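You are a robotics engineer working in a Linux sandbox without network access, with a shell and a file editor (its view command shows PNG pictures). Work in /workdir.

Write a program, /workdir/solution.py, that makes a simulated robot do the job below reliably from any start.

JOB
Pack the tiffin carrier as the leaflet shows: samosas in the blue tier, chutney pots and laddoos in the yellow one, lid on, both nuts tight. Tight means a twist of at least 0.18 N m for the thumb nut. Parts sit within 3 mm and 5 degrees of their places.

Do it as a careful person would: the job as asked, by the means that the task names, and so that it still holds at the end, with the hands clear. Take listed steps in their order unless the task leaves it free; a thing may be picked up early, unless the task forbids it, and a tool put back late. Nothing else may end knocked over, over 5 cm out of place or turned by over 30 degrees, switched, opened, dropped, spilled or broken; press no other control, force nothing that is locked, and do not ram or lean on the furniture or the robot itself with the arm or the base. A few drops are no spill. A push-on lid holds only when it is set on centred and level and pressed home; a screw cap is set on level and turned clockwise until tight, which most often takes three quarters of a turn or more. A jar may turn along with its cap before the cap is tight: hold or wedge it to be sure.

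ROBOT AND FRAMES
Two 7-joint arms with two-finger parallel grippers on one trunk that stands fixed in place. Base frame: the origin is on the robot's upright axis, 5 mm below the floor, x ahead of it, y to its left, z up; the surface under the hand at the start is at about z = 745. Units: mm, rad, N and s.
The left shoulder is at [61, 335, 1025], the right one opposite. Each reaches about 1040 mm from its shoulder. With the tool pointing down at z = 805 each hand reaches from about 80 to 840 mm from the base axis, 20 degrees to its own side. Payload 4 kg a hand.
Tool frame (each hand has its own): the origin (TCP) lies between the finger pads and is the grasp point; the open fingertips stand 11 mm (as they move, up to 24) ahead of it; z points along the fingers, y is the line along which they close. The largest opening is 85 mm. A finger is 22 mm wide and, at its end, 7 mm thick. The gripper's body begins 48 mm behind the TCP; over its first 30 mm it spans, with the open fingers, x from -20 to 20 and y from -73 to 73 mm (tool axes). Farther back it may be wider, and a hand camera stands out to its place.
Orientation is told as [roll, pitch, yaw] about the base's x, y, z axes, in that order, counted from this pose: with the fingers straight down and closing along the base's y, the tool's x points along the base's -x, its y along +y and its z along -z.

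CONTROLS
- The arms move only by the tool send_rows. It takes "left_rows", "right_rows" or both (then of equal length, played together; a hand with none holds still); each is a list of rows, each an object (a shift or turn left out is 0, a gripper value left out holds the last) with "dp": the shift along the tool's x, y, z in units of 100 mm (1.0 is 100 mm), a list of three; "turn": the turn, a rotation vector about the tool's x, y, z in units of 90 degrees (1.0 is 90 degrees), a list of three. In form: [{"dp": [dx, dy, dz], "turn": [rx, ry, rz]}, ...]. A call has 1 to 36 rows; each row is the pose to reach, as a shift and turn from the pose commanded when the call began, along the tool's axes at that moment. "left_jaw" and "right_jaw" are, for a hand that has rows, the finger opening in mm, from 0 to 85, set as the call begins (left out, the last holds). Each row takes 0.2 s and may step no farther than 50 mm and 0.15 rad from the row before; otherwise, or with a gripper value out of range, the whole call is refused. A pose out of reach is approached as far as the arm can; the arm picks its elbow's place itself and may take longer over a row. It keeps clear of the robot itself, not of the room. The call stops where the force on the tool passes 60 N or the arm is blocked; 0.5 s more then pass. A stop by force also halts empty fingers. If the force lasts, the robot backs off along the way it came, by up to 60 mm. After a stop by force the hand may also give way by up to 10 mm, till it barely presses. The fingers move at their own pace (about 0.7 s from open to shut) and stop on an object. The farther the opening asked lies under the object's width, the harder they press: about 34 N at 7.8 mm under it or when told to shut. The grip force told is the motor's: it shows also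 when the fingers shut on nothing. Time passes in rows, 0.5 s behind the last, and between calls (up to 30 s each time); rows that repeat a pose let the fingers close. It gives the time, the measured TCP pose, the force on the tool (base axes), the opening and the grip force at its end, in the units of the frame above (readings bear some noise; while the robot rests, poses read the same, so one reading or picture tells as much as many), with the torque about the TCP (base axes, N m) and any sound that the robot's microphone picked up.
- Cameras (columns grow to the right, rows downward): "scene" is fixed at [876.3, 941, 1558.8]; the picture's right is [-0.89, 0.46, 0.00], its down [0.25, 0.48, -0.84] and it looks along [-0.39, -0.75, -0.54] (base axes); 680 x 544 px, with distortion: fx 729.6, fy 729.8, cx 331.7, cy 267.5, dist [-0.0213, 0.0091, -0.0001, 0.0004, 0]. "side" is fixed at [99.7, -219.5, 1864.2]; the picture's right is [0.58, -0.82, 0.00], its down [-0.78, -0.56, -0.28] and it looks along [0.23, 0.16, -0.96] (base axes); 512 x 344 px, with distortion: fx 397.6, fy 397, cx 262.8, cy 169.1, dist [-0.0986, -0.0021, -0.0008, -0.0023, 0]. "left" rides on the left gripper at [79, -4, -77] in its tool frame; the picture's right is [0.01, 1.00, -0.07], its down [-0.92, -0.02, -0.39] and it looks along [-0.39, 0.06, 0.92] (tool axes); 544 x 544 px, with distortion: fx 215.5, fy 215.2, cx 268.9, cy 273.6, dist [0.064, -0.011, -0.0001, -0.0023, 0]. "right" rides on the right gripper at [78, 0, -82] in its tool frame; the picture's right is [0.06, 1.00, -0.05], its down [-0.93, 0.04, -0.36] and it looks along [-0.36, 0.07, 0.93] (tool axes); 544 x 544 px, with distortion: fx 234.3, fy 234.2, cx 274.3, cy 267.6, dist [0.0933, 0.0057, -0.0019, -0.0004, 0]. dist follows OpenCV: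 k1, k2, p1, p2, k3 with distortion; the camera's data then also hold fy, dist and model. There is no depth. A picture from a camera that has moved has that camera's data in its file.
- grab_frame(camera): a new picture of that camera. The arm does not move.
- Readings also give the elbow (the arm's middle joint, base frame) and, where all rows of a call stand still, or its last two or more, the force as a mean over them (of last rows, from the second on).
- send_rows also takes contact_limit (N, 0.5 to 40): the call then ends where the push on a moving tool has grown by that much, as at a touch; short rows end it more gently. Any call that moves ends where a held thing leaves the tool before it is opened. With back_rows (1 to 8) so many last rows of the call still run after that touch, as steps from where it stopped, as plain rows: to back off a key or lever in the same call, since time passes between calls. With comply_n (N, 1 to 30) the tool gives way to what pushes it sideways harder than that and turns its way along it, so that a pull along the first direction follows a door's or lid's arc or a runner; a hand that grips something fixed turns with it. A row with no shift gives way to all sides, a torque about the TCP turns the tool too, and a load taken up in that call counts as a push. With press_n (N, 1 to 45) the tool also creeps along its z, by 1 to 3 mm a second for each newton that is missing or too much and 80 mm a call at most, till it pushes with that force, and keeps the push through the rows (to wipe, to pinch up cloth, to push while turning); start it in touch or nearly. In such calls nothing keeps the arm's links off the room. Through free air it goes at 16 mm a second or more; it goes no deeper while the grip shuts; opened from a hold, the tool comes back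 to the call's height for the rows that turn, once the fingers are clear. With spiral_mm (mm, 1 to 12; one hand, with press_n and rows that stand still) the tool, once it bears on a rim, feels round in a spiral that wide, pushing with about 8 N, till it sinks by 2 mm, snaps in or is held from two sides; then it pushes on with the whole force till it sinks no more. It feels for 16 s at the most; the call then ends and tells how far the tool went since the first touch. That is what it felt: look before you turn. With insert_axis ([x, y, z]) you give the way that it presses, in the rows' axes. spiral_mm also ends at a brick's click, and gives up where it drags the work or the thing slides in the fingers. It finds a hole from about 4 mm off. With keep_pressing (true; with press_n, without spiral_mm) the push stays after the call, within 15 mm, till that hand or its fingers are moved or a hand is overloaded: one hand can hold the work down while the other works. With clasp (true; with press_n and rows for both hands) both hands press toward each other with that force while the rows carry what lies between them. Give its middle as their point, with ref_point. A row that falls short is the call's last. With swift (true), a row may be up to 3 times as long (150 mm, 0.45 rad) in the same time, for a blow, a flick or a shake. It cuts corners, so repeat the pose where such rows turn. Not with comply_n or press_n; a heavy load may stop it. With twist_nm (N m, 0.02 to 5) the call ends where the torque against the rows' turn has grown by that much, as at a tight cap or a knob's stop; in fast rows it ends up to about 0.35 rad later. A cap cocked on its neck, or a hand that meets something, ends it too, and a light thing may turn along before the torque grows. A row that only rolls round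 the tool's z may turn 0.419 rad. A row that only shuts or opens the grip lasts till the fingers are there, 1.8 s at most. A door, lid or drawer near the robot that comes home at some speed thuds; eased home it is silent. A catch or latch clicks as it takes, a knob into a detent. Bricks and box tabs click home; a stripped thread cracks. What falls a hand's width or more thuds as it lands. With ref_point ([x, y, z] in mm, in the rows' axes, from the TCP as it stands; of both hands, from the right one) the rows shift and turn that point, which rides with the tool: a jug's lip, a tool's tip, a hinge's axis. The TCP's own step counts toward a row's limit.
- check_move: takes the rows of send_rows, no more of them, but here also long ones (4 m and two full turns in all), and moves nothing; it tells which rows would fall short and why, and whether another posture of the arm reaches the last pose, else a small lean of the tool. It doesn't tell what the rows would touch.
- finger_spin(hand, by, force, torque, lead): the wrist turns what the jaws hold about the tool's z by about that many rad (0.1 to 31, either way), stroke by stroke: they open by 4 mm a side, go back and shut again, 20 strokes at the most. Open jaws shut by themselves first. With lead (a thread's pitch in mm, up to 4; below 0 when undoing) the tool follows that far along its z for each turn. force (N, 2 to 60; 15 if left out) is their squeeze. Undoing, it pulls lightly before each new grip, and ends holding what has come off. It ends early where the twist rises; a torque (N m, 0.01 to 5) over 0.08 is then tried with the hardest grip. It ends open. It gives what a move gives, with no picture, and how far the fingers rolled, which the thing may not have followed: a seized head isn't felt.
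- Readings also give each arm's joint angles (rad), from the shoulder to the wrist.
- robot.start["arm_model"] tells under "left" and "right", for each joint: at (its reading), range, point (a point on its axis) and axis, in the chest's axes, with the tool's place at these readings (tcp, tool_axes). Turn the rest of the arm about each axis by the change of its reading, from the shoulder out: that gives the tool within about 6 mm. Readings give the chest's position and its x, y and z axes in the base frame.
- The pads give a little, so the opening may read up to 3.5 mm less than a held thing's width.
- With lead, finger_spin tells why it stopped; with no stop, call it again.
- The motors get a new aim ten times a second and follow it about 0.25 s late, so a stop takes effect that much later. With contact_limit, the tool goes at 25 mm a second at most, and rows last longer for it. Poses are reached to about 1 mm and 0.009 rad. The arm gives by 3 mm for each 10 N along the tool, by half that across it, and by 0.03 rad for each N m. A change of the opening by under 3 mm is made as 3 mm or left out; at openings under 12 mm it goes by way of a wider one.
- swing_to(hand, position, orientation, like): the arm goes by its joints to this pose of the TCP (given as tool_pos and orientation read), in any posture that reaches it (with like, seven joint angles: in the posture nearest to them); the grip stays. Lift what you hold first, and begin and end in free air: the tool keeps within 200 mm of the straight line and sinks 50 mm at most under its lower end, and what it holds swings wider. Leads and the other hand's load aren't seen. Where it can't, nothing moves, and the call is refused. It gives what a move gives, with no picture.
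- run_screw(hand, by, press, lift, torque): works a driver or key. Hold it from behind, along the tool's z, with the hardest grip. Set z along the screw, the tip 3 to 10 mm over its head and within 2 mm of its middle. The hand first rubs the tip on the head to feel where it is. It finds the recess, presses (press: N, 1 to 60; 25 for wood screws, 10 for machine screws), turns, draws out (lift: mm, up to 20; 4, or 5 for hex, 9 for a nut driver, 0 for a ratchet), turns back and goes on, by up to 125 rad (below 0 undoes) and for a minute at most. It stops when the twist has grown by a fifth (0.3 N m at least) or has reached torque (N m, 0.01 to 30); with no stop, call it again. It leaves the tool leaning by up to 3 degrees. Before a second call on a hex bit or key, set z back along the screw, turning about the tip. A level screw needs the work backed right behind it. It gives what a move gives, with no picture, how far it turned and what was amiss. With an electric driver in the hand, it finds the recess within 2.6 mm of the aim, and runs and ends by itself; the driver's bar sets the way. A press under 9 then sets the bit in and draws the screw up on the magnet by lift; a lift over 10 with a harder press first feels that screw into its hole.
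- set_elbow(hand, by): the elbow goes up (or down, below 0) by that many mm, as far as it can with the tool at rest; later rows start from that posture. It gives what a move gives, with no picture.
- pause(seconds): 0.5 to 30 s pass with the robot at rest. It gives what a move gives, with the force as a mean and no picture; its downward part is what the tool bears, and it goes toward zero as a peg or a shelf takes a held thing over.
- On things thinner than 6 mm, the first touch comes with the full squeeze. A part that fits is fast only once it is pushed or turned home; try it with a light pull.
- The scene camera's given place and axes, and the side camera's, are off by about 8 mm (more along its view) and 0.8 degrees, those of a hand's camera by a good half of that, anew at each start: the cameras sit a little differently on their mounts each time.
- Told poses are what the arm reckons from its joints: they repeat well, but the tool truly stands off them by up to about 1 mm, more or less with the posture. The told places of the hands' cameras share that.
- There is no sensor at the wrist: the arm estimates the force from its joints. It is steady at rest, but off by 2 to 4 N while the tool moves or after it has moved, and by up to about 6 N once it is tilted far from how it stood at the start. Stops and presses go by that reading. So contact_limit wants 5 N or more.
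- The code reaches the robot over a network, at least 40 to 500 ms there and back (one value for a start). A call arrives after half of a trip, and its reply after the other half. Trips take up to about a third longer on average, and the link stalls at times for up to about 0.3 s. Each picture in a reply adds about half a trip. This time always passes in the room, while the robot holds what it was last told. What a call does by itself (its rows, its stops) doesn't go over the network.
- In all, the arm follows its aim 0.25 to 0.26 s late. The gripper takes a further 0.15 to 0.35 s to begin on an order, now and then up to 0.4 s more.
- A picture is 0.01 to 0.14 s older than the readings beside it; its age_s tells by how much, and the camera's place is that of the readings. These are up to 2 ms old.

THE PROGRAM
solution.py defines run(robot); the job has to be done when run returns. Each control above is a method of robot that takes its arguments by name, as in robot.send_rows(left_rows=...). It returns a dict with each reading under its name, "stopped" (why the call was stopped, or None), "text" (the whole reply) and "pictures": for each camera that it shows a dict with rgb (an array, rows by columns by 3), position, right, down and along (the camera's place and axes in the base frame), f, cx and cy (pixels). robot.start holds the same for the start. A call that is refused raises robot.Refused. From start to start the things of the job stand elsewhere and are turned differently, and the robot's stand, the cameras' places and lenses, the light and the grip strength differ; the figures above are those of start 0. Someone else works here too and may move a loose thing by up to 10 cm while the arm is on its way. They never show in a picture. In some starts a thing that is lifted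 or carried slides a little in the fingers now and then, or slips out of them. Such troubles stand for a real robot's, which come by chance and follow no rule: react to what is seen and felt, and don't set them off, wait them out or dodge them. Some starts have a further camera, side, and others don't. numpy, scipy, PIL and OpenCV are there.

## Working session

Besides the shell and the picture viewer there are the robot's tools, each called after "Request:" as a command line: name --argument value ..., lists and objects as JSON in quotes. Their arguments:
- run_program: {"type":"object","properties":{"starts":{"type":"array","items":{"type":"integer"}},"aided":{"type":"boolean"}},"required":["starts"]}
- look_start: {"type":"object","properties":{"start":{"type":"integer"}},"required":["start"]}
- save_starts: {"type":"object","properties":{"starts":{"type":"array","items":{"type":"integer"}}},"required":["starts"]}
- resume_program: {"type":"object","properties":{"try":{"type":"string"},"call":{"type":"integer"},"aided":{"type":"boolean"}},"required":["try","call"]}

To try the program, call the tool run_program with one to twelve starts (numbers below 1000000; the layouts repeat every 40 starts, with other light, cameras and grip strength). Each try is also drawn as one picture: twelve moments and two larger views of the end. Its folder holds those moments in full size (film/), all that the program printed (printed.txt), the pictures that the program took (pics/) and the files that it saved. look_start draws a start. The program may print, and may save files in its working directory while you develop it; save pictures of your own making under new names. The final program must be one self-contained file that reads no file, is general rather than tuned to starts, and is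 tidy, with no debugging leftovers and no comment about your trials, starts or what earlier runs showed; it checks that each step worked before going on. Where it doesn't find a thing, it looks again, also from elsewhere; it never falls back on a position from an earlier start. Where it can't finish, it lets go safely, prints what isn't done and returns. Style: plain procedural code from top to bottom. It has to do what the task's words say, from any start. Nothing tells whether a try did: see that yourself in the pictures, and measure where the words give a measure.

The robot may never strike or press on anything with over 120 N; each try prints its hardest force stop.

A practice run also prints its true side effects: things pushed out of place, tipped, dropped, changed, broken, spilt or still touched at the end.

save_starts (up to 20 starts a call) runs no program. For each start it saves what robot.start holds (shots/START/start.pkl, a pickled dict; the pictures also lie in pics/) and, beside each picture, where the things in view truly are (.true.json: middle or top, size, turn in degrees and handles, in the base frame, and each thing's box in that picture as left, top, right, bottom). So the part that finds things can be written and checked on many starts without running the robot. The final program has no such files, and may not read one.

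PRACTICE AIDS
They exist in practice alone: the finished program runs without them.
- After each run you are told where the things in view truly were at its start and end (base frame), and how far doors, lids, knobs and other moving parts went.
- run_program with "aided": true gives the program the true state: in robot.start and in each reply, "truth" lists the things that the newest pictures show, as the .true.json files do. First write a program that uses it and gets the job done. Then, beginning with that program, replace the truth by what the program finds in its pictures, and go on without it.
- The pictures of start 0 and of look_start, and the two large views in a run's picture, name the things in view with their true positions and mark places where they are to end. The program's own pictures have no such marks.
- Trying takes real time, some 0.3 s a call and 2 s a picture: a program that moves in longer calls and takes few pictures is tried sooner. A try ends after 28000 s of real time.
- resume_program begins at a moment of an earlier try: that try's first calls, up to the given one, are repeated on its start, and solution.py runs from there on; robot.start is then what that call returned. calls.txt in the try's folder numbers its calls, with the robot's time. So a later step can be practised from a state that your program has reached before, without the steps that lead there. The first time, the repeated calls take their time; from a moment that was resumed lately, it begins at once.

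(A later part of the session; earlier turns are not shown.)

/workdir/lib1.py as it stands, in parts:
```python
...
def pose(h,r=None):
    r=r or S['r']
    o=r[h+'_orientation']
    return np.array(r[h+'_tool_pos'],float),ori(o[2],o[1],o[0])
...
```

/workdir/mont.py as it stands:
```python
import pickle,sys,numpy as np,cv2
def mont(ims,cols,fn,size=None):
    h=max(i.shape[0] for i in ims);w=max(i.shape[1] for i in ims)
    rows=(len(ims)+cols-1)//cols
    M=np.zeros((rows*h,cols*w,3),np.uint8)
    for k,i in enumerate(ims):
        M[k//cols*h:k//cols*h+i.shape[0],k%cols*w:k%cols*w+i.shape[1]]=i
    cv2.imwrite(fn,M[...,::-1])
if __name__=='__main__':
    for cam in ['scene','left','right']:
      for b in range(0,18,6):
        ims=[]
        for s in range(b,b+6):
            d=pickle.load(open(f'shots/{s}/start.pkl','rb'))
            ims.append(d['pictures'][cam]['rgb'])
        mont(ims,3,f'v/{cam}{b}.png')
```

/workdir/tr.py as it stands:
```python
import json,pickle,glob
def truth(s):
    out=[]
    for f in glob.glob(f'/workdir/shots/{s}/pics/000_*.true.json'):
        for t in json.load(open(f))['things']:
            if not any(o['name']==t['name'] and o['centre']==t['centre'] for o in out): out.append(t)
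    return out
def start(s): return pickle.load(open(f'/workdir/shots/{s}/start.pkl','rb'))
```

View /workdir/start0/pics/000_scene.png

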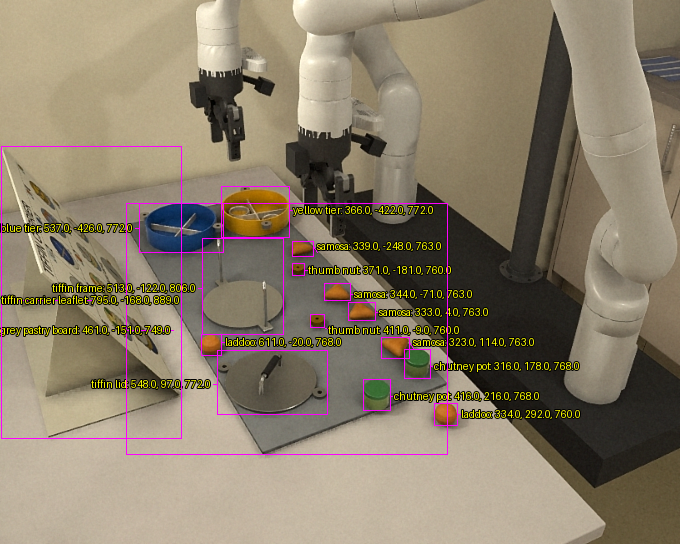

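View /workdir/v/right0.png

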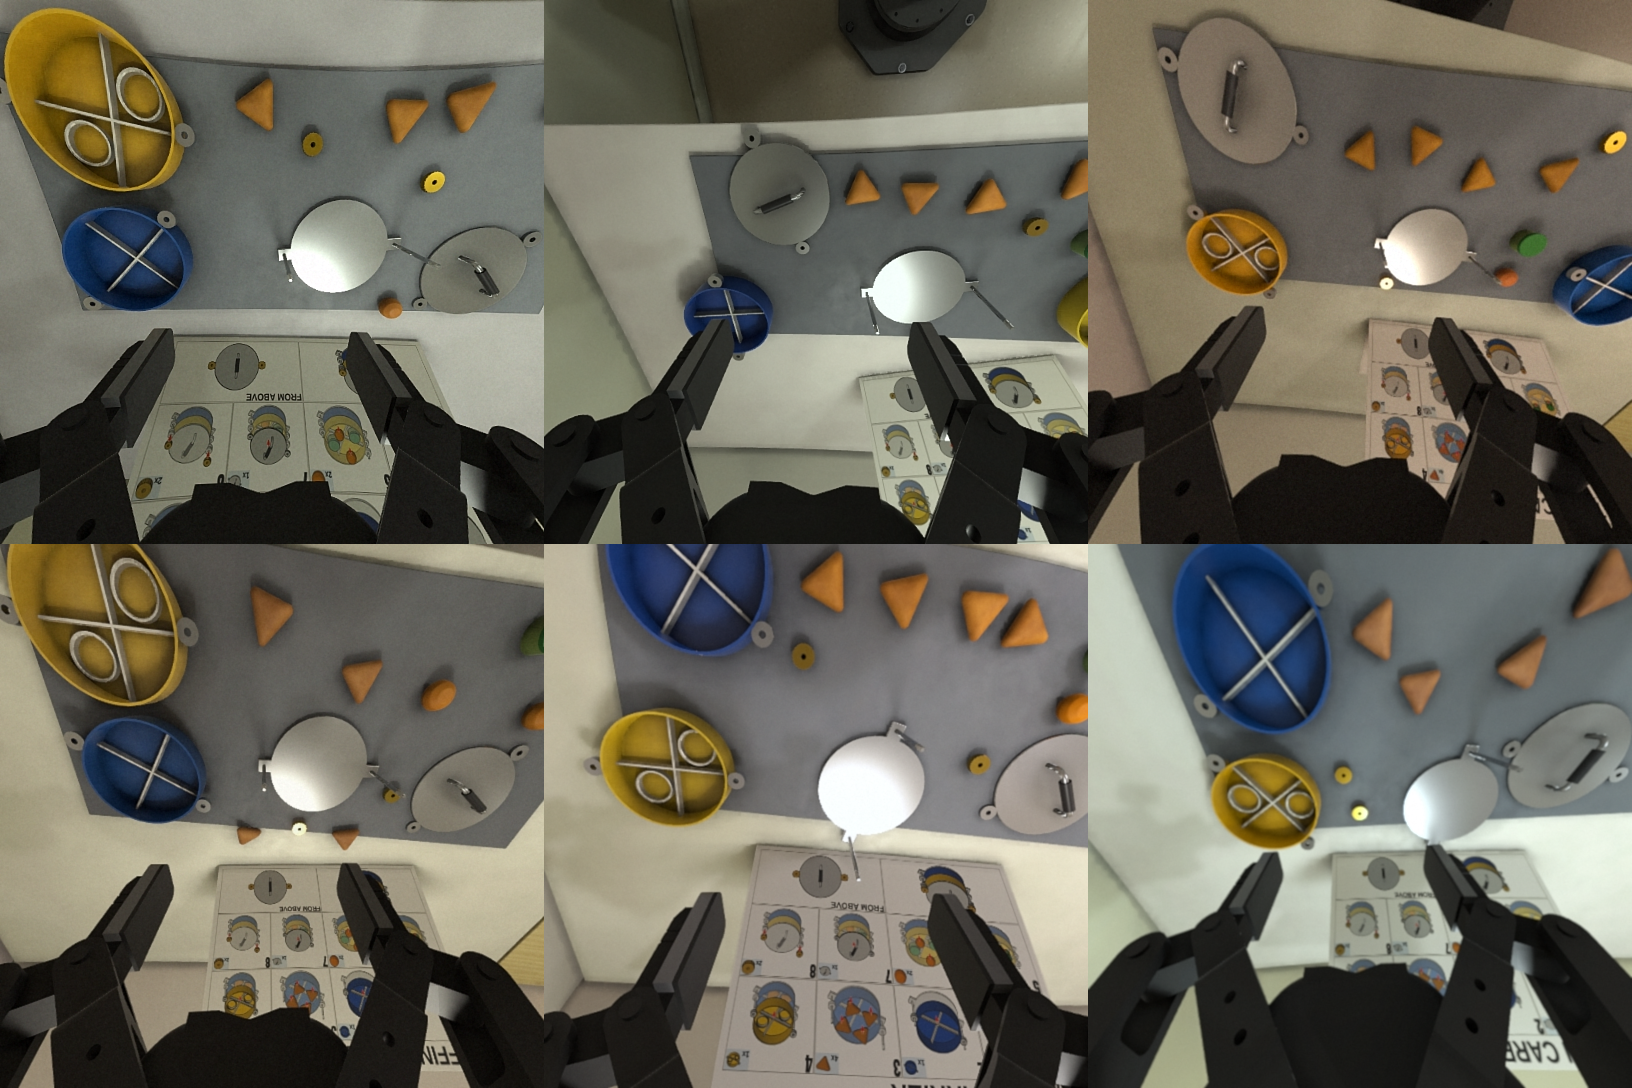

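View /workdir/v/left0.png

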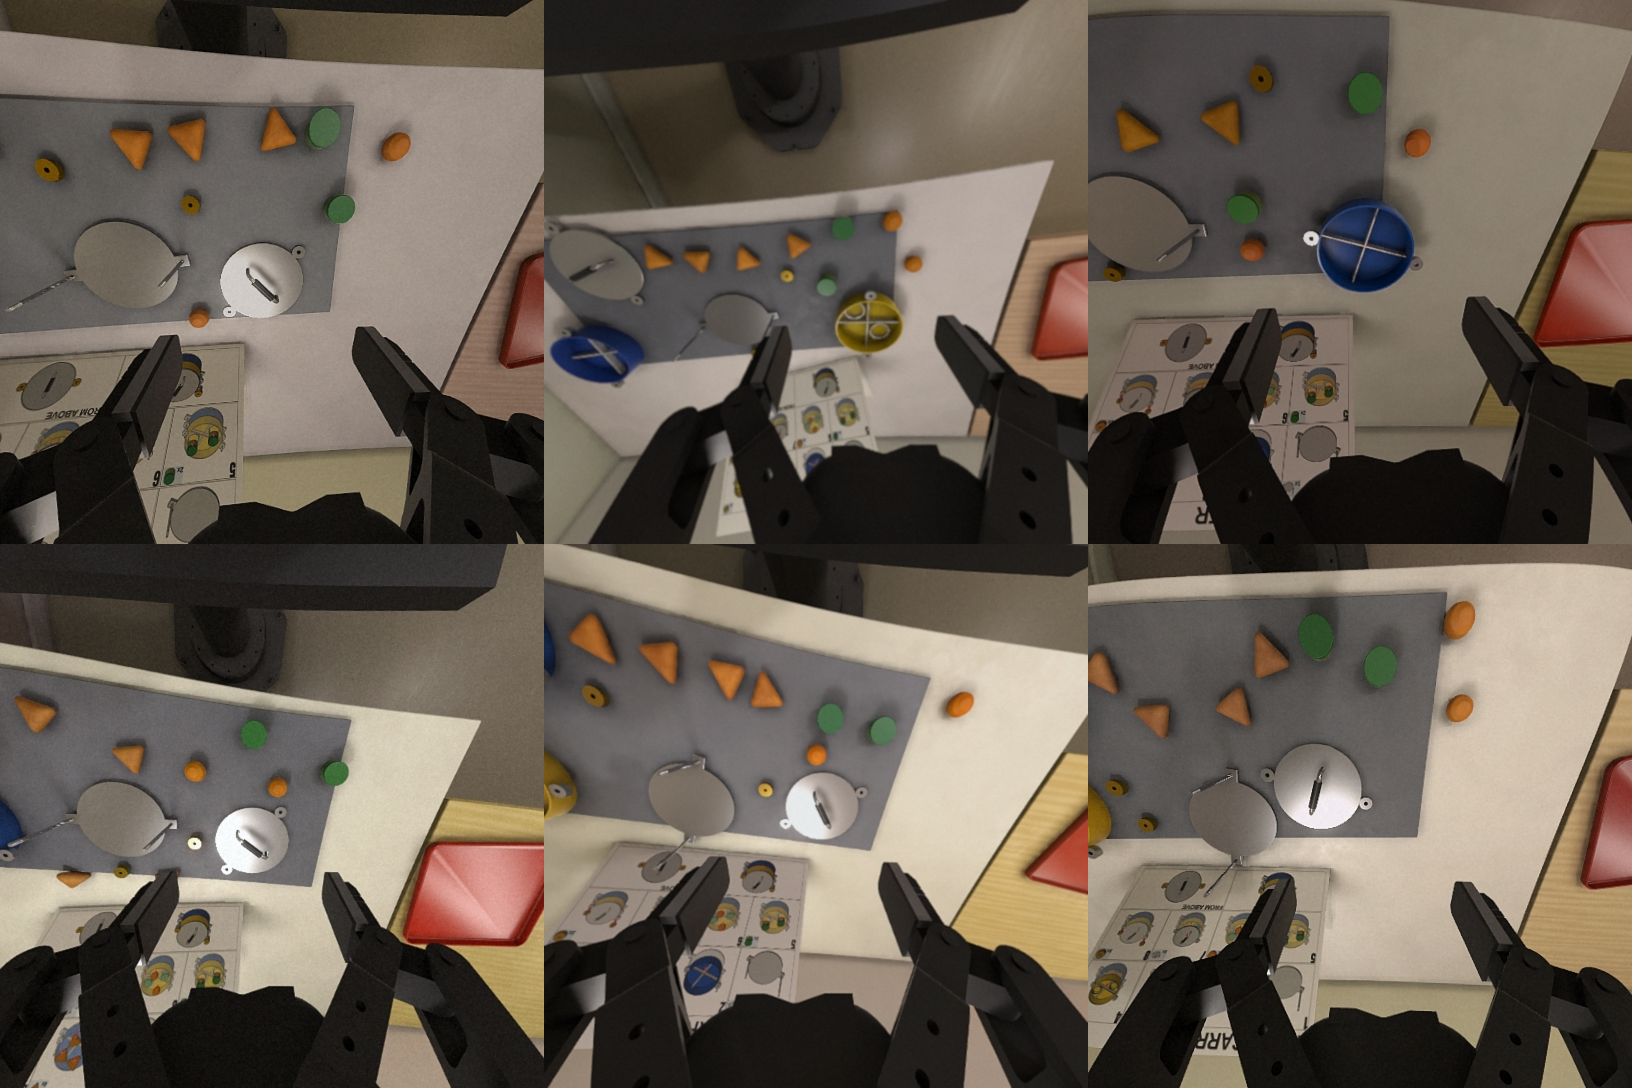

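```bash
cd /workdir; python3 -c "
from tr import *
for s in range(20):
    print('---',s, start(s)['left_tool_pos'], start(s)['right_tool_pos'], list(start(s)['pictures']))
    o=[]
    for t in truth(s):
        o.append('%s %s %s'%(t['name'][:7],tuple(int(v) for v in t['centre']),t.get('yaw')))
    print('; '.join(o))
print(truth(0)[0]); print(truth(0)[-1])
"; cat runs/010_start0/printed.txt | cut -c1-220 | tail -40
```

```text
--- 0 [451.5, 89.1, 1038.8] [487.7, -240.1, 1029.5] ['scene', 'right', 'left', 'side']
tiffin  (513, -122, 806) -82.0; blue ti (537, -426, 772) -41.0; yellow  (366, -422, 772) 84.0; samosa (333, 4, 763) -77.0; samosa (344, -71, 763) -90.0; samosa (323, 114, 763) -137.0; samosa (339, -248, 763) -57.0; chutney (416, 216, 768) 120.0; laddoo (334, 292, 760) -80.0; chutney (316, 178, 768) -73.0; laddoo (611, -20, 768) 145.0; tiffin  (548, 97, 772) -47.0; thumb n (411, -9, 760) 142.0; thumb n (371, -181, 760) -52.0; grey pa (461, -151, 749) -89.0; tiffin  (795, -168, 889) -90.0
--- 1 [422.7, 181.0, 1089.8] [471.4, -270.5, 1068.0] ['scene', 'right', 'left', 'side']
tiffin  (645, -99, 811) -85.0; blue ti (700, -450, 777) -176.0; yellow  (670, 224, 777) -4.0; samosa (466, 78, 767) -121.0; samosa (487, -37, 767) -140.0; samosa (471, -124, 767) 28.0; samosa (470, -216, 767) -141.0; chutney (554, 135, 772) -83.0; laddoo (526, 326, 765) 171.0; chutney (431, 180, 772) -36.0; laddoo (428, 276, 772) -144.0; tiffin  (478, -338, 776) -159.0; thumb n (527, 48, 763) 72.0; thumb n (751, -81, 763) -89.0; grey pa (591, -88, 752) -90.0
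--- 2 [494.6, 226.4, 1059.9] [486.7, -242.6, 1061.9] ['scene', 'right', 'left', 'side']
tiffin  (555, -103, 794) -95.0; blue ti (599, 239, 761) -109.0; yellow  (584, -441, 761) 33.0; samosa (415, 59, 752) 168.0; samosa (430, -44, 752) -15.0; samosa (388, -141, 752) 13.0; samosa (405, -240, 752) -170.0; chutney (525, 65, 757) -158.0; laddoo (596, 58, 757) -153.0; chutney (392, 243, 757) -88.0; laddoo (449, 317, 750) -165.0; tiffin  (360, -409, 761) -111.0; thumb n (374, 120, 748) 138.0; thumb n (629, -166, 748) 99.0; grey pa (479, -118, 737) -91.0
--- 3 [441.9, 126.9, 1065.2] [494.9, -225.5, 1055.6] ['scene', 'right', 'left', 'side']
tiffin  (524, -133, 811) -93.0; blue ti (531, -395, 777) 58.0; yellow  (361, -394, 777) 88.0; samosa (663, -64, 767) -83.0; samosa (399, -98, 767) 158.0; samosa (348, -218, 767) -109.0; samosa (653, -249, 761) 1.0; chutney (358, 120, 773) -138.0; laddoo (421, 14, 773) 110.0; chutney (418, 264, 773) -171.0; laddoo (448, 164, 773) 95.0; tiffin  (568, 116, 777) 140.0; thumb n (567, -1, 764) -66.0; thumb n (635, -156, 764) 144.0; grey pa (474, -118, 753) -95.0; tiffin  (831, -109, 878) -90.0
--- 4 [454.8, 68.6, 1075.2] [478.2, -258.2, 1075.0] ['scene', 'right', 'left', 'side']
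tiffin  (550, -176, 801) 163.0; blue ti (297, -391, 766) 50.0; yellow  (519, -462, 766) -95.0; samosa (349, -10, 756) -24.0; samosa (326, -78, 756) 146.0; samosa (323, -162, 756) -80.0; samosa (311, -247, 756) -56.0; chutney (374, 93, 762) -57.0; laddoo (435, 73, 762) -103.0; chutney (388, 186, 762) 165.0; laddoo (344, 315, 754) -58.0; tiffin  (549, 91, 766) 117.0; thumb n (510, -27, 753) 46.0; thumb n (375, -277, 753) -97.0; grey pa (443, -139, 742) -96.0; tiffin  (775, -155, 873) -95.0
--- 5 [492.7, 230.8, 1062.3] [510.1, -187.8, 998.7] ['scene', 'right', 'left', 'side']
tiffin  (591, -16, 803) 170.0; blue ti (380, -284, 769) 122.0; yellow  (569, -322, 769) 35.0; samosa (334, 91, 759) 107.0; samosa (401, 27, 759) -177.0; samosa (412, -86, 759) 35.0; samosa (364, -146, 759) -59.0; chutney (321, 164, 764) 17.0; laddoo (403, 367, 756) -150.0; chutney (353, 247, 764) -11.0; laddoo (304, 346, 758) 33.0; tiffin  (529, 146, 768) -107.0; thumb n (597, -175, 756) 30.0; thumb n (526, -199, 756) 44.0; grey pa (454, -39, 744) -89.0; tiffin  (793, -40, 864) -91.0
--- 6 [472.4, 412.2, 1002.8] [375.3, -26.8, 998.2] ['scene', 'right', 'left', 'side']
tiffin  (538, 45, 804) -79.0; blue ti (419, -238, 771) 46.0; yellow  (624, -209, 771) -77.0; samosa (374, 159, 762) 55.0; samosa (307, 188, 762) 95.0; samosa (359, -60, 762) -143.0; samosa (335, 108, 762) -100.0; chutney (413, 427, 764) -54.0; laddoo (279, 442, 760) -29.0; chutney (365, 295, 767) -23.0; laddoo (405, 257, 767) 3.0; tiffin  (524, 300, 771) 98.0; thumb n (320, 2, 758) -133.0; thumb n (616, 187, 758) -42.0; grey pa (475, 27, 748) -82.0
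--- 7 [438.2, 137.9, 1068.3] [429.3, -166.0, 1076.6] ['scene', 'right', 'left', 'side']
tiffin  (525, -53, 796) -71.0; blue ti (401, -359, 763) -14.0; yellow  (582, -308, 763) 145.0; samosa (398, 48, 753) -158.0; samosa (336, -96, 753) -69.0; samosa (402, -115, 753) -102.0; samosa (335, -185, 753) 50.0; chutney (303, 190, 759) 72.0; laddoo (330, 121, 758) -66.0; chutney (322, -43, 759) -121.0; laddoo (419, 229, 758) -107.0; tiffin  (577, 184, 762) -170.0; thumb n (296, 259, 750) 4.0; thumb n (632, 10, 750) 97.0; grey pa (477, -72, 739) -84.0
--- 8 [420.4, 185.3, 1069.2] [491.5, -232.4, 1042.0] ['scene', 'right', 'left', 'side']
tiffin  (445, -94, 791) -94.0; blue ti (531, -449, 758) 97.0; yellow  (525, 193, 758) 176.0; samosa (340, 261, 749) -9.0; samosa (303, -59, 749) -128.0; samosa (538, -273, 749) -109.0; samosa (333, -219, 749) -151.0; chutney (286, 100, 754) 66.0; laddoo (372, 203, 754) 174.0; chutney (307, 190, 754) 165.0; laddoo (570, -49, 754) -105.0; tiffin  (299, -378, 758) 149.0; thumb n (420, -233, 746) 106.0; thumb n (557, -186, 746) -110.0; grey pa (402, -117, 735) -93.0; tiffin  (771, -63, 869) -84.0
--- 9 [375.8, 18.7, 1031.8] [472.2, -446.8, 1027.6] ['scene', 'right', 'left', 'side']
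tiffin  (421, -118, 797) -106.0; blue ti (289, -413, 765) -79.0; yellow  (556, -421, 765) 82.0; samosa (299, -45, 755) 19.0; samosa (551, -3, 755) 131.0; samosa (236, -133, 755) 95.0; samosa (266, -224, 755) -159.0; chutney (296, 86, 761) -101.0; laddoo (341, 249, 760) -145.0; chutney (261, 13, 761) 139.0; laddoo (268, 282, 760) -69.0; tiffin  (489, 203, 764) 90.0; thumb n (551, -251, 752) 45.0; thumb n (370, -237, 752) 83.0; grey pa (390, -105, 741) -88.0; tiffin  (750, -91, 877) -87.0
--- 10 [518.5, 255.1, 1004.7] [489.8, -234.6, 1004.7] ['scene', 'right', 'left', 'side']
tiffin  (729, -93, 808) -97.0; blue ti (584, -344, 773) 15.0; yellow  (830, -414, 773) 163.0; samosa (640, 76, 763) 164.0; samosa (593, -16, 763) -159.0; samosa (804, -295, 763) -153.0; samosa (566, -189, 763) 91.0; chutney (688, 312, 765) 63.0; laddoo (699, 162, 769) 64.0; chutney (638, 194, 769) -136.0; laddoo (644, 140, 769) -113.0; tiffin  (814, 154, 773) -137.0; thumb n (567, 192, 760) -173.0; thumb n (755, -211, 760) 11.0; grey pa (695, -83, 748) -96.0
--- 11 [537.3, 80.0, 1017.8] [466.4, -391.4, 1008.8] ['scene', 'right', 'left', 'side']
tiffin  (515, -210, 807) -92.0; blue ti (547, -475, 774) 127.0; yellow  (508, -15, 774) 8.0; samosa (302, -61, 764) 157.0; samosa (313, 17, 764) 33.0; samosa (357, -235, 764) 13.0; samosa (310, -322, 764) -13.0; chutney (409, 46, 769) 65.0; laddoo (419, 218, 761) -82.0; chutney (387, 108, 769) -45.0; laddoo (328, 135, 769) 55.0; tiffin  (345, -502, 773) 52.0; thumb n (307, -159, 761) -49.0; thumb n (464, -341, 761) -143.0; grey pa (447, -223, 750) -92.0; tiffin  (791, -73, 868) -93.0
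--- 12 [454.6, 67.1, 1053.4] [543.0, -521.0, 993.6] ['scene', 'right', 'left', 'side']
tiffin  (490, -196, 809) -82.0; blue ti (338, -438, 775) 68.0; yellow  (551, 113, 775) 38.0; samosa (342, -37, 766) -87.0; samosa (335, -111, 766) 5.0; samosa (324, -209, 766) 35.0; samosa (332, -306, 766) -172.0; chutney (337, 52, 771) -11.0; laddoo (341, 258, 763) -53.0; chutney (353, 112, 771) -48.0; laddoo (423, 133, 771) -28.0; tiffin  (619, -494, 775) 9.0; thumb n (275, -109, 762) -53.0; thumb n (639, -120, 755) 142.0; grey pa (446, -177, 751) -89.0
--- 13 [438.6, 137.8, 1059.9] [499.7, -287.1, 1063.9] ['scene', 'right', 'left', 'side']
tiffin  (489, -157, 804) -93.0; blue ti (561, 82, 771) -66.0; yellow  (561, -506, 771) 173.0; samosa (341, -48, 761) -149.0; samosa (315, -120, 761) 77.0; samosa (632, -99, 761) -112.0; samosa (339, -293, 761) -113.0; chutney (345, 43, 766) -168.0; laddoo (446, 37, 766) 121.0; chutney (462, 232, 762) 136.0; laddoo (302, 205, 766) -151.0; tiffin  (369, -431, 770) 103.0; thumb n (383, 178, 758) -65.0; thumb n (617, -273, 758) 152.0; grey pa (460, -171, 747) -90.0; tiffin  (803, -158, 874) -86.0
--- 14 [483.2, 248.7, 1078.8] [420.4, -186.8, 1076.7] ['scene', 'right', 'left', 'side']
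tiffin  (671, 26, 797) 173.0; blue ti (630, 260, 763) 26.0; yellow  (734, -357, 763) 12.0; samosa (484, 87, 753) 166.0; samosa (443, 37, 753) -41.0; samosa (436, -82, 753) 82.0; samosa (676, -218, 753) 52.0; chutney (444, 336, 759) -98.0; laddoo (415, 142, 759) -65.0; chutney (509, 202, 759) 112.0; laddoo (429, 247, 759) -96.0; tiffin  (495, -290, 763) 112.0; thumb n (756, -136, 750) -148.0; thumb n (674, -154, 750) -113.0; grey pa (576, -28, 739) -84.0
--- 15 [516.2, 169.5, 1041.5] [474.5, -264.8, 997.4] ['scene', 'right', 'left', 'side']
tiffin  (511, -106, 811) -98.0; blue ti (545, 212, 777) -179.0; yellow  (369, -407, 777) 34.0; samosa (607, 28, 767) -125.0; samosa (311, -250, 767) 158.0; samosa (369, -143, 767) -52.0; samosa (372, 225, 767) -81.0; chutney (374, -20, 772) -36.0; laddoo (388, 61, 772) 84.0; chutney (612, -184, 772) 51.0; laddoo (379, 126, 772) 87.0; tiffin  (588, -444, 776) 173.0; thumb n (322, 87, 763) -107.0; thumb n (299, -81, 763) -80.0; grey pa (456, -128, 752) -89.0; tiffin  (829, -58, 871) -90.0
--- 16 [478.6, 405.2, 1037.6] [375.5, -22.0, 1090.2] ['scene', 'right', 'left', 'side']
tiffin  (562, 36, 797) -3.0; blue ti (419, -445, 764) -132.0; yellow  (613, -404, 764) 175.0; samosa (346, 65, 755) -85.0; samosa (336, -9, 755) -12.0; samosa (401, -102, 755) 143.0; samosa (378, -162, 755) 151.0; chutney (333, 182, 760) 154.0; laddoo (396, 181, 760) -13.0; chutney (299, 375, 752) 169.0; laddoo (398, 264, 760) -149.0; tiffin  (546, 275, 764) 40.0; thumb n (343, 265, 752) 61.0; thumb n (553, -301, 752) 41.0; grey pa (471, -77, 741) -88.0
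--- 17 [433.9, 151.5, 1060.5] [480.9, -253.0, 1063.5] ['scene', 'right', 'left', 'side']
tiffin  (648, -176, 812) -74.0; blue ti (734, -450, 778) 71.0; yellow  (545, -439, 778) 61.0; samosa (564, -7, 768) 45.0; samosa (479, -76, 768) 160.0; samosa (478, 41, 768) 19.0; samosa (479, -234, 768) 34.0; chutney (555, 237, 771) -130.0; laddoo (763, -57, 773) 126.0; chutney (434, 210, 774) 26.0; laddoo (513, 179, 773) 64.0; tiffin  (673, 105, 777) 54.0; thumb n (779, -194, 765) 176.0; thumb n (589, -314, 765) -4.0; grey pa (607, -165, 754) -83.0
--- 18 [449.5, 98.1, 1039.3] [470.0, -273.5, 1013.9] ['scene', 'right', 'left', 'side']
tiffin  (594, -167, 811) 172.0; blue ti (354, -424, 776) -68.0; yellow  (576, 153, 776) 112.0; samosa (361, 28, 766) -166.0; samosa (416, -138, 766) -34.0; samosa (324, -215, 766) -178.0; samosa (309, -285, 766) 19.0; chutney (414, 203, 772) -60.0; laddoo (574, -25, 772) 69.0; chutney (368, 141, 772) -17.0; laddoo (447, 121, 772) -10.0; tiffin  (573, -406, 776) -161.0; thumb n (433, -11, 763) 107.0; thumb n (408, -296, 763) 55.0; grey pa (481, -167, 752) -94.0; tiffin  (821, -273, 877) -99.0
--- 19 [440.9, 129.3, 1049.7] [507.3, -369.2, 1037.7] ['scene', 'right', 'left', 'side']
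tiffin  (530, -181, 795) 1.0; blue ti (362, -420, 762) -78.0; yellow  (558, -512, 762) -163.0; samosa (366, 48, 752) -29.0; samosa (398, -94, 752) -72.0; samosa (347, -166, 752) -139.0; samosa (341, -224, 752) 127.0; chutney (486, -73, 757) 178.0; laddoo (488, 201, 757) -137.0; chutney (389, 152, 757) 28.0; laddoo (472, 101, 757) -52.0; tiffin  (598, 104, 761) -31.0; thumb n (334, -63, 749) 152.0; thumb n (587, -71, 749) 54.0; grey pa (498, -153, 737) -95.0
{'name': 'tiffin frame', 'centre': [513.0, -122.0, 806.0], 'size': [193.0, 151.0, 106.0], 'yaw': -82.0, 'tilt': 0, 'foot_top_z': [753.0, 858.0], 'box': [287, 121, 352, 173]}
{'name': 'tiffin carrier leaflet', 'centre': [795.0, -168.0, 889.0], 'size': [455.0, 209.0, 287.0], 'yaw': -90.0, 'tilt': 0, 'foot_top_z': [745.0, 1032.0], 'box': [299, -17, 499, 147]}
roll 223.5 [524.1, -206.3, 872.8] -0.234 [1.4, -0.9, 0.1] 0.02 24.9 19.6 -2.672 [0.5, -0.6, 1.6] 
open 225.9 [523.9, -206.5, 873.4] -0.234 [1.9, -1.1, 0.4] 0.03 37.5 0.1 -2.672 [0.5, -0.4, 1.5] 
[([524.0, -207.0, 855.0], -180.0)]
roll 230.4 [524.4, -207.6, 873.6] -1.545 [1.5, -3.0, -0.6] 0.04 37.5 0.0 0.593 [0.1, 0.1, 1.5] 
roll 236.9 [524.3, -206.5, 872.2] -0.263 [2.1, -2.5, -1.0] 0.19 25.2 18.1 -2.714 [0.8, -0.6, 1.4] 
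open 238.5 [523.9, -207.1, 872.8] -0.263 [1.4, -0.8, 0.0] 0.21 38.4 0.1 -2.714 [0.5, -0.1, 1.4] 
[([524.0, -207.0, 854.0], -104.0)]
roll 243.0 [524.9, -207.7, 872.6] -1.531 [0.8, -1.0, 0.5] 0.13 38.4 0.0 0.604 [0.1, -0.1, 1.4] 
roll 249.2 [524.0, -206.9, 871.4] -0.253 [-0.8, -1.1, 0.2] 0.05 24.3 18.4 -2.707 [0.7, -0.6, 1.4] 
open 250.7 [524.0, -206.9, 871.5] -0.253 [0.4, 0.3, 0.1] 0.05 38.1 0.0 -2.709 [0.6, 0.0, 1.7] 
[([523.0, -207.0, 853.0], -30.0)]
roll 255.4 [524.5, -207.3, 871.8] -1.525 [2.2, -1.2, 2.4] 0.1 38.1 0.1 0.581 [0.3, 0.4, 1.6] 
roll 261.6 [524.3, -206.3, 870.6] -0.246 [0.1, -3.4, -0.2] 0.01 25.2 18.3 -2.684 [0.8, 0.1, 1.6] 
open 263.2 [523.9, -206.9, 870.9] -0.246 [0.8, -1.2, -0.6] 0.03 38.4 0.0 -2.683 [0.8, 0.0, 1.7] 
[([524.0, -206.0, 853.0], 45.0)]
roll 267.9 [524.1, -207.0, 870.8] -1.541 [0.1, -0.8, -0.2] 0.02 38.4 0.1 0.567 [0.2, 0.6, 2.1] 
roll 276.4 [523.1, -206.8, 870.1] 0.244 [1.7, -0.4, 0.1] -0.06 24.3 18.6 -2.323 [1.3, -1.4, 2.4] stopped in row 13 (right hand): the torque grew by the amount asked; t
open 278.0 [523.1, -206.8, 870.1] 0.245 [1.4, 0.0, 0.0] 0.05 38.1 0.1 -2.323 [0.4, -1.4, 3.2] 
[([523.0, -207.0, 852.0], 149.0)]
roll 282.3 [523.3, -206.9, 870.4] -1.409 [0.5, 0.2, -0.6] -0.01 38.1 0.1 0.749 [0.1, -1.0, 3.4] 
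shut 283.9 [522.9, -207.2, 870.0] -1.41 [0.5, 0.6, -0.9] 0.03 25.2 34.6 0.749 [0.3, -1.0, 3.4] 
roll 286.9 [522.7, -207.2, 869.9] -1.609 [1.1, -0.7, 0.8] 0.14 25.2 33.3 0.579 [0.7, -0.5, 2.7] stopped in row 9 (right hand): the torque grew by the amount asked; th
wait 288.1 [522.7, -207.2, 869.9] -1.609 [1.2, -0.7, 0.7] 0.13 25.2 34.5 0.579 [0.3, -0.7, 2.2] 
open 289.7 [522.7, -207.2, 869.9] -1.609 [1.3, -0.3, 0.7] 0.06 38.1 0.2 0.579 [0.2, -0.8, 1.8] 
[([523.0, -207.0, 852.0], 140.0)]
shut 291.4 [522.7, -207.2, 870.0] -1.609 [1.5, -0.2, 0.8] 0.07 25.2 34.0 0.579 [0.3, -0.6, 1.9] 
roll 303.9 [522.4, -206.9, 869.4] -2.606 [1.7, 0.2, -1.1] 0.08 25.2 33.4 -0.265 [1.0, -0.6, 2.8] 
wait 305.1 [522.4, -206.8, 869.4] -2.606 [1.6, -0.1, -1.0] 0.07 25.2 33.9 -0.265 [0.7, -0.4, 2.7] 
open 307.5 [522.9, -206.9, 870.2] -2.606 [1.4, -1.4, -0.2] 0.01 38.1 0.1 -0.264 [0.6, -0.5, 2.4] 
[([523.0, -207.0, 852.0], 92.0)]
shut 309.2 [522.7, -206.6, 870.2] -2.606 [0.7, -0.4, -0.2] 0.01 25.2 34.2 -0.264 [0.5, -0.9, 2.7] 
roll 321.0 [522.4, -206.7, 869.5] 2.683 [-2.3, 1.1, 1.3] 0.21 24.9 33.9 -1.105 [1.3, -0.7, 3.3] 
wait 322.2 [522.4, -206.7, 869.5] 2.676 [-0.4, 0.0, 1.3] 0.13 24.9 33.8 -1.11 [0.8, -0.7, 3.4] 
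open 323.9 [522.4, -206.7, 869.6] 2.676 [0.0, -0.3, 1.3] 0.05 37.5 0.0 -1.11 [0.7, -0.8, 3.4] 
[([523.0, -207.0, 852.0], 52.0)]
shut 325.7 [522.8, -206.9, 869.6] 2.676 [0.0, -0.2, 0.6] 0.03 24.9 33.6 -1.108 [0.5, -0.6, 3.6] 
roll 334.6 [522.2, -207.6, 869.3] 1.675 [1.7, -0.9, 0.4] 0.24 25.2 34.4 -1.93 [1.5, -0.1, 3.5] 
wait 335.8 [522.3, -207.6, 869.3] 1.675 [2.2, -0.8, 0.3] 0.25 25.2 33.4 -1.929 [1.2, -0.3, 3.3] 
open 337.4 [522.3, -206.9, 869.5] 1.675 [1.8, -0.6, -0.5] 0.27 37.5 0.0 -1.93 [1.3, -0.1, 3.4] 
[([522.0, -207.0, 852.0], 45.0)]
```

```bash
cd /workdir; python3 -c "
from tr import *
import numpy as np
m=start(0)['arm_model']
for h in ('left','right'):
    v=m[h]
    for j in (v['joints'] if 'joints' in v else v): print(h,j)
from lib1 import *
for s in range(20):
    d=start(s); o=[]
    for h in ('left','right'):
        p,R=pose(h,d); c=d['pictures'][h]
        o.append((np.round(R.T@(c['position']-p)),np.round(R.T@c['along'],2),round(c['f'])))
    print(s,*o[0],*o[1])
"
python3 -c "
import pickle,sys
sys.path.insert(0,'/workdir')
from mont import mont
P=pickle.load(open('/workdir/runs/008_start0/pics.pkl','rb'))
print({k:len(v) for k,v in P.items()})
ims=[P['held'][i]['rgb'] for i in (0,2,8)]+[c['rgb'] for c in P['item']][:9]
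mont(ims,4,'/workdir/v/a.png')
"
```

```text
left at
left range
left point
left axis
left slides
left tcp
left tool_axes
right at
right range
right point
right axis
right slides
right tcp
right tool_axes
0 [ 79.  -4. -76.] [-0.39  0.06  0.92] 216 [ 79.   0. -82.] [-0.36  0.07  0.93] 234
1 [ 82.  -1. -77.] [-0.45 -0.06  0.89] 200 [ 83.   2. -80.] [-0.47 -0.06  0.88] 244
2 [ 80.  -6. -78.] [-0.47  0.03  0.88] 260 [ 77.  -4. -80.] [-0.47  0.05  0.88] 219
3 [ 76.   7. -80.] [-0.35  0.03  0.94] 208 [ 84.   1. -77.] [-0.49  0.04  0.87] 230
4 [ 80.   4. -77.] [-0.43  0.05  0.9 ] 198 [ 84.  -4. -77.] [-0.42  0.01  0.91] 280
5 [ 85.  -5. -82.] [-0.43 -0.03  0.9 ] 232 [ 79.  -1. -78.] [-0.46  0.    0.89] 202
6 [ 85.   2. -81.] [-0.36 -0.03  0.93] 202 [ 75.   0. -77.] [-0.37 -0.01  0.93] 223
7 [ 80.  -1. -78.] [-0.44 -0.04  0.9 ] 202 [ 85.   6. -82.] [-0.36 -0.02  0.93] 223
8 [ 77.  -1. -76.] [-0.35  0.02  0.94] 204 [ 81.   6. -83.] [-0.43  0.05  0.9 ] 240
9 [ 84.  -1. -78.] [-0.45  0.06  0.89] 215 [ 81.  -2. -78.] [-0.41  0.07  0.91] 240
10 [ 81.  -3. -81.] [-0.43  0.03  0.9 ] 211 [ 76.   3. -78.] [-0.45 -0.01  0.89] 225
11 [ 85.   7. -79.] [-0.35  0.03  0.93] 249 [ 79.   0. -78.] [-0.41  0.03  0.91] 206
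12 [ 81.   5. -75.] [-0.49  0.05  0.87] 177 [ 82.   3. -80.] [-0.43 -0.04  0.9 ] 195
13 [ 82.  -6. -76.] [-0.49  0.03  0.87] 239 [ 83.  -5. -80.] [-0.5  -0.04  0.87] 230
14 [ 81.  -1. -81.] [-0.46  0.05  0.89] 233 [ 80.   2. -78.] [-0.42 -0.01  0.91] 211
15 [ 76.   1. -79.] [-0.5  -0.01  0.87] 264 [ 81.  -5. -76.] [-0.39  0.05  0.92] 238
16 [ 81.  -2. -79.] [-0.44  0.04  0.9 ] 253 [ 77.   1. -78.] [-0.38  0.06  0.92] 268
17 [ 82.  -1. -76.] [-0.41  0.02  0.91] 235 [ 85.   3. -82.] [-0.37  0.    0.93] 198
18 [ 86.  -5. -82.] [-0.45 -0.    0.89] 206 [ 76.  -2. -79.] [-0.38  0.06  0.92] 202
19 [ 81.  -2. -77.] [-0.49 -0.03  0.87] 240 [ 83.  -6. -81.] [-0.39 -0.03  0.92] 258
{'held': 12, 'item': 7}
```

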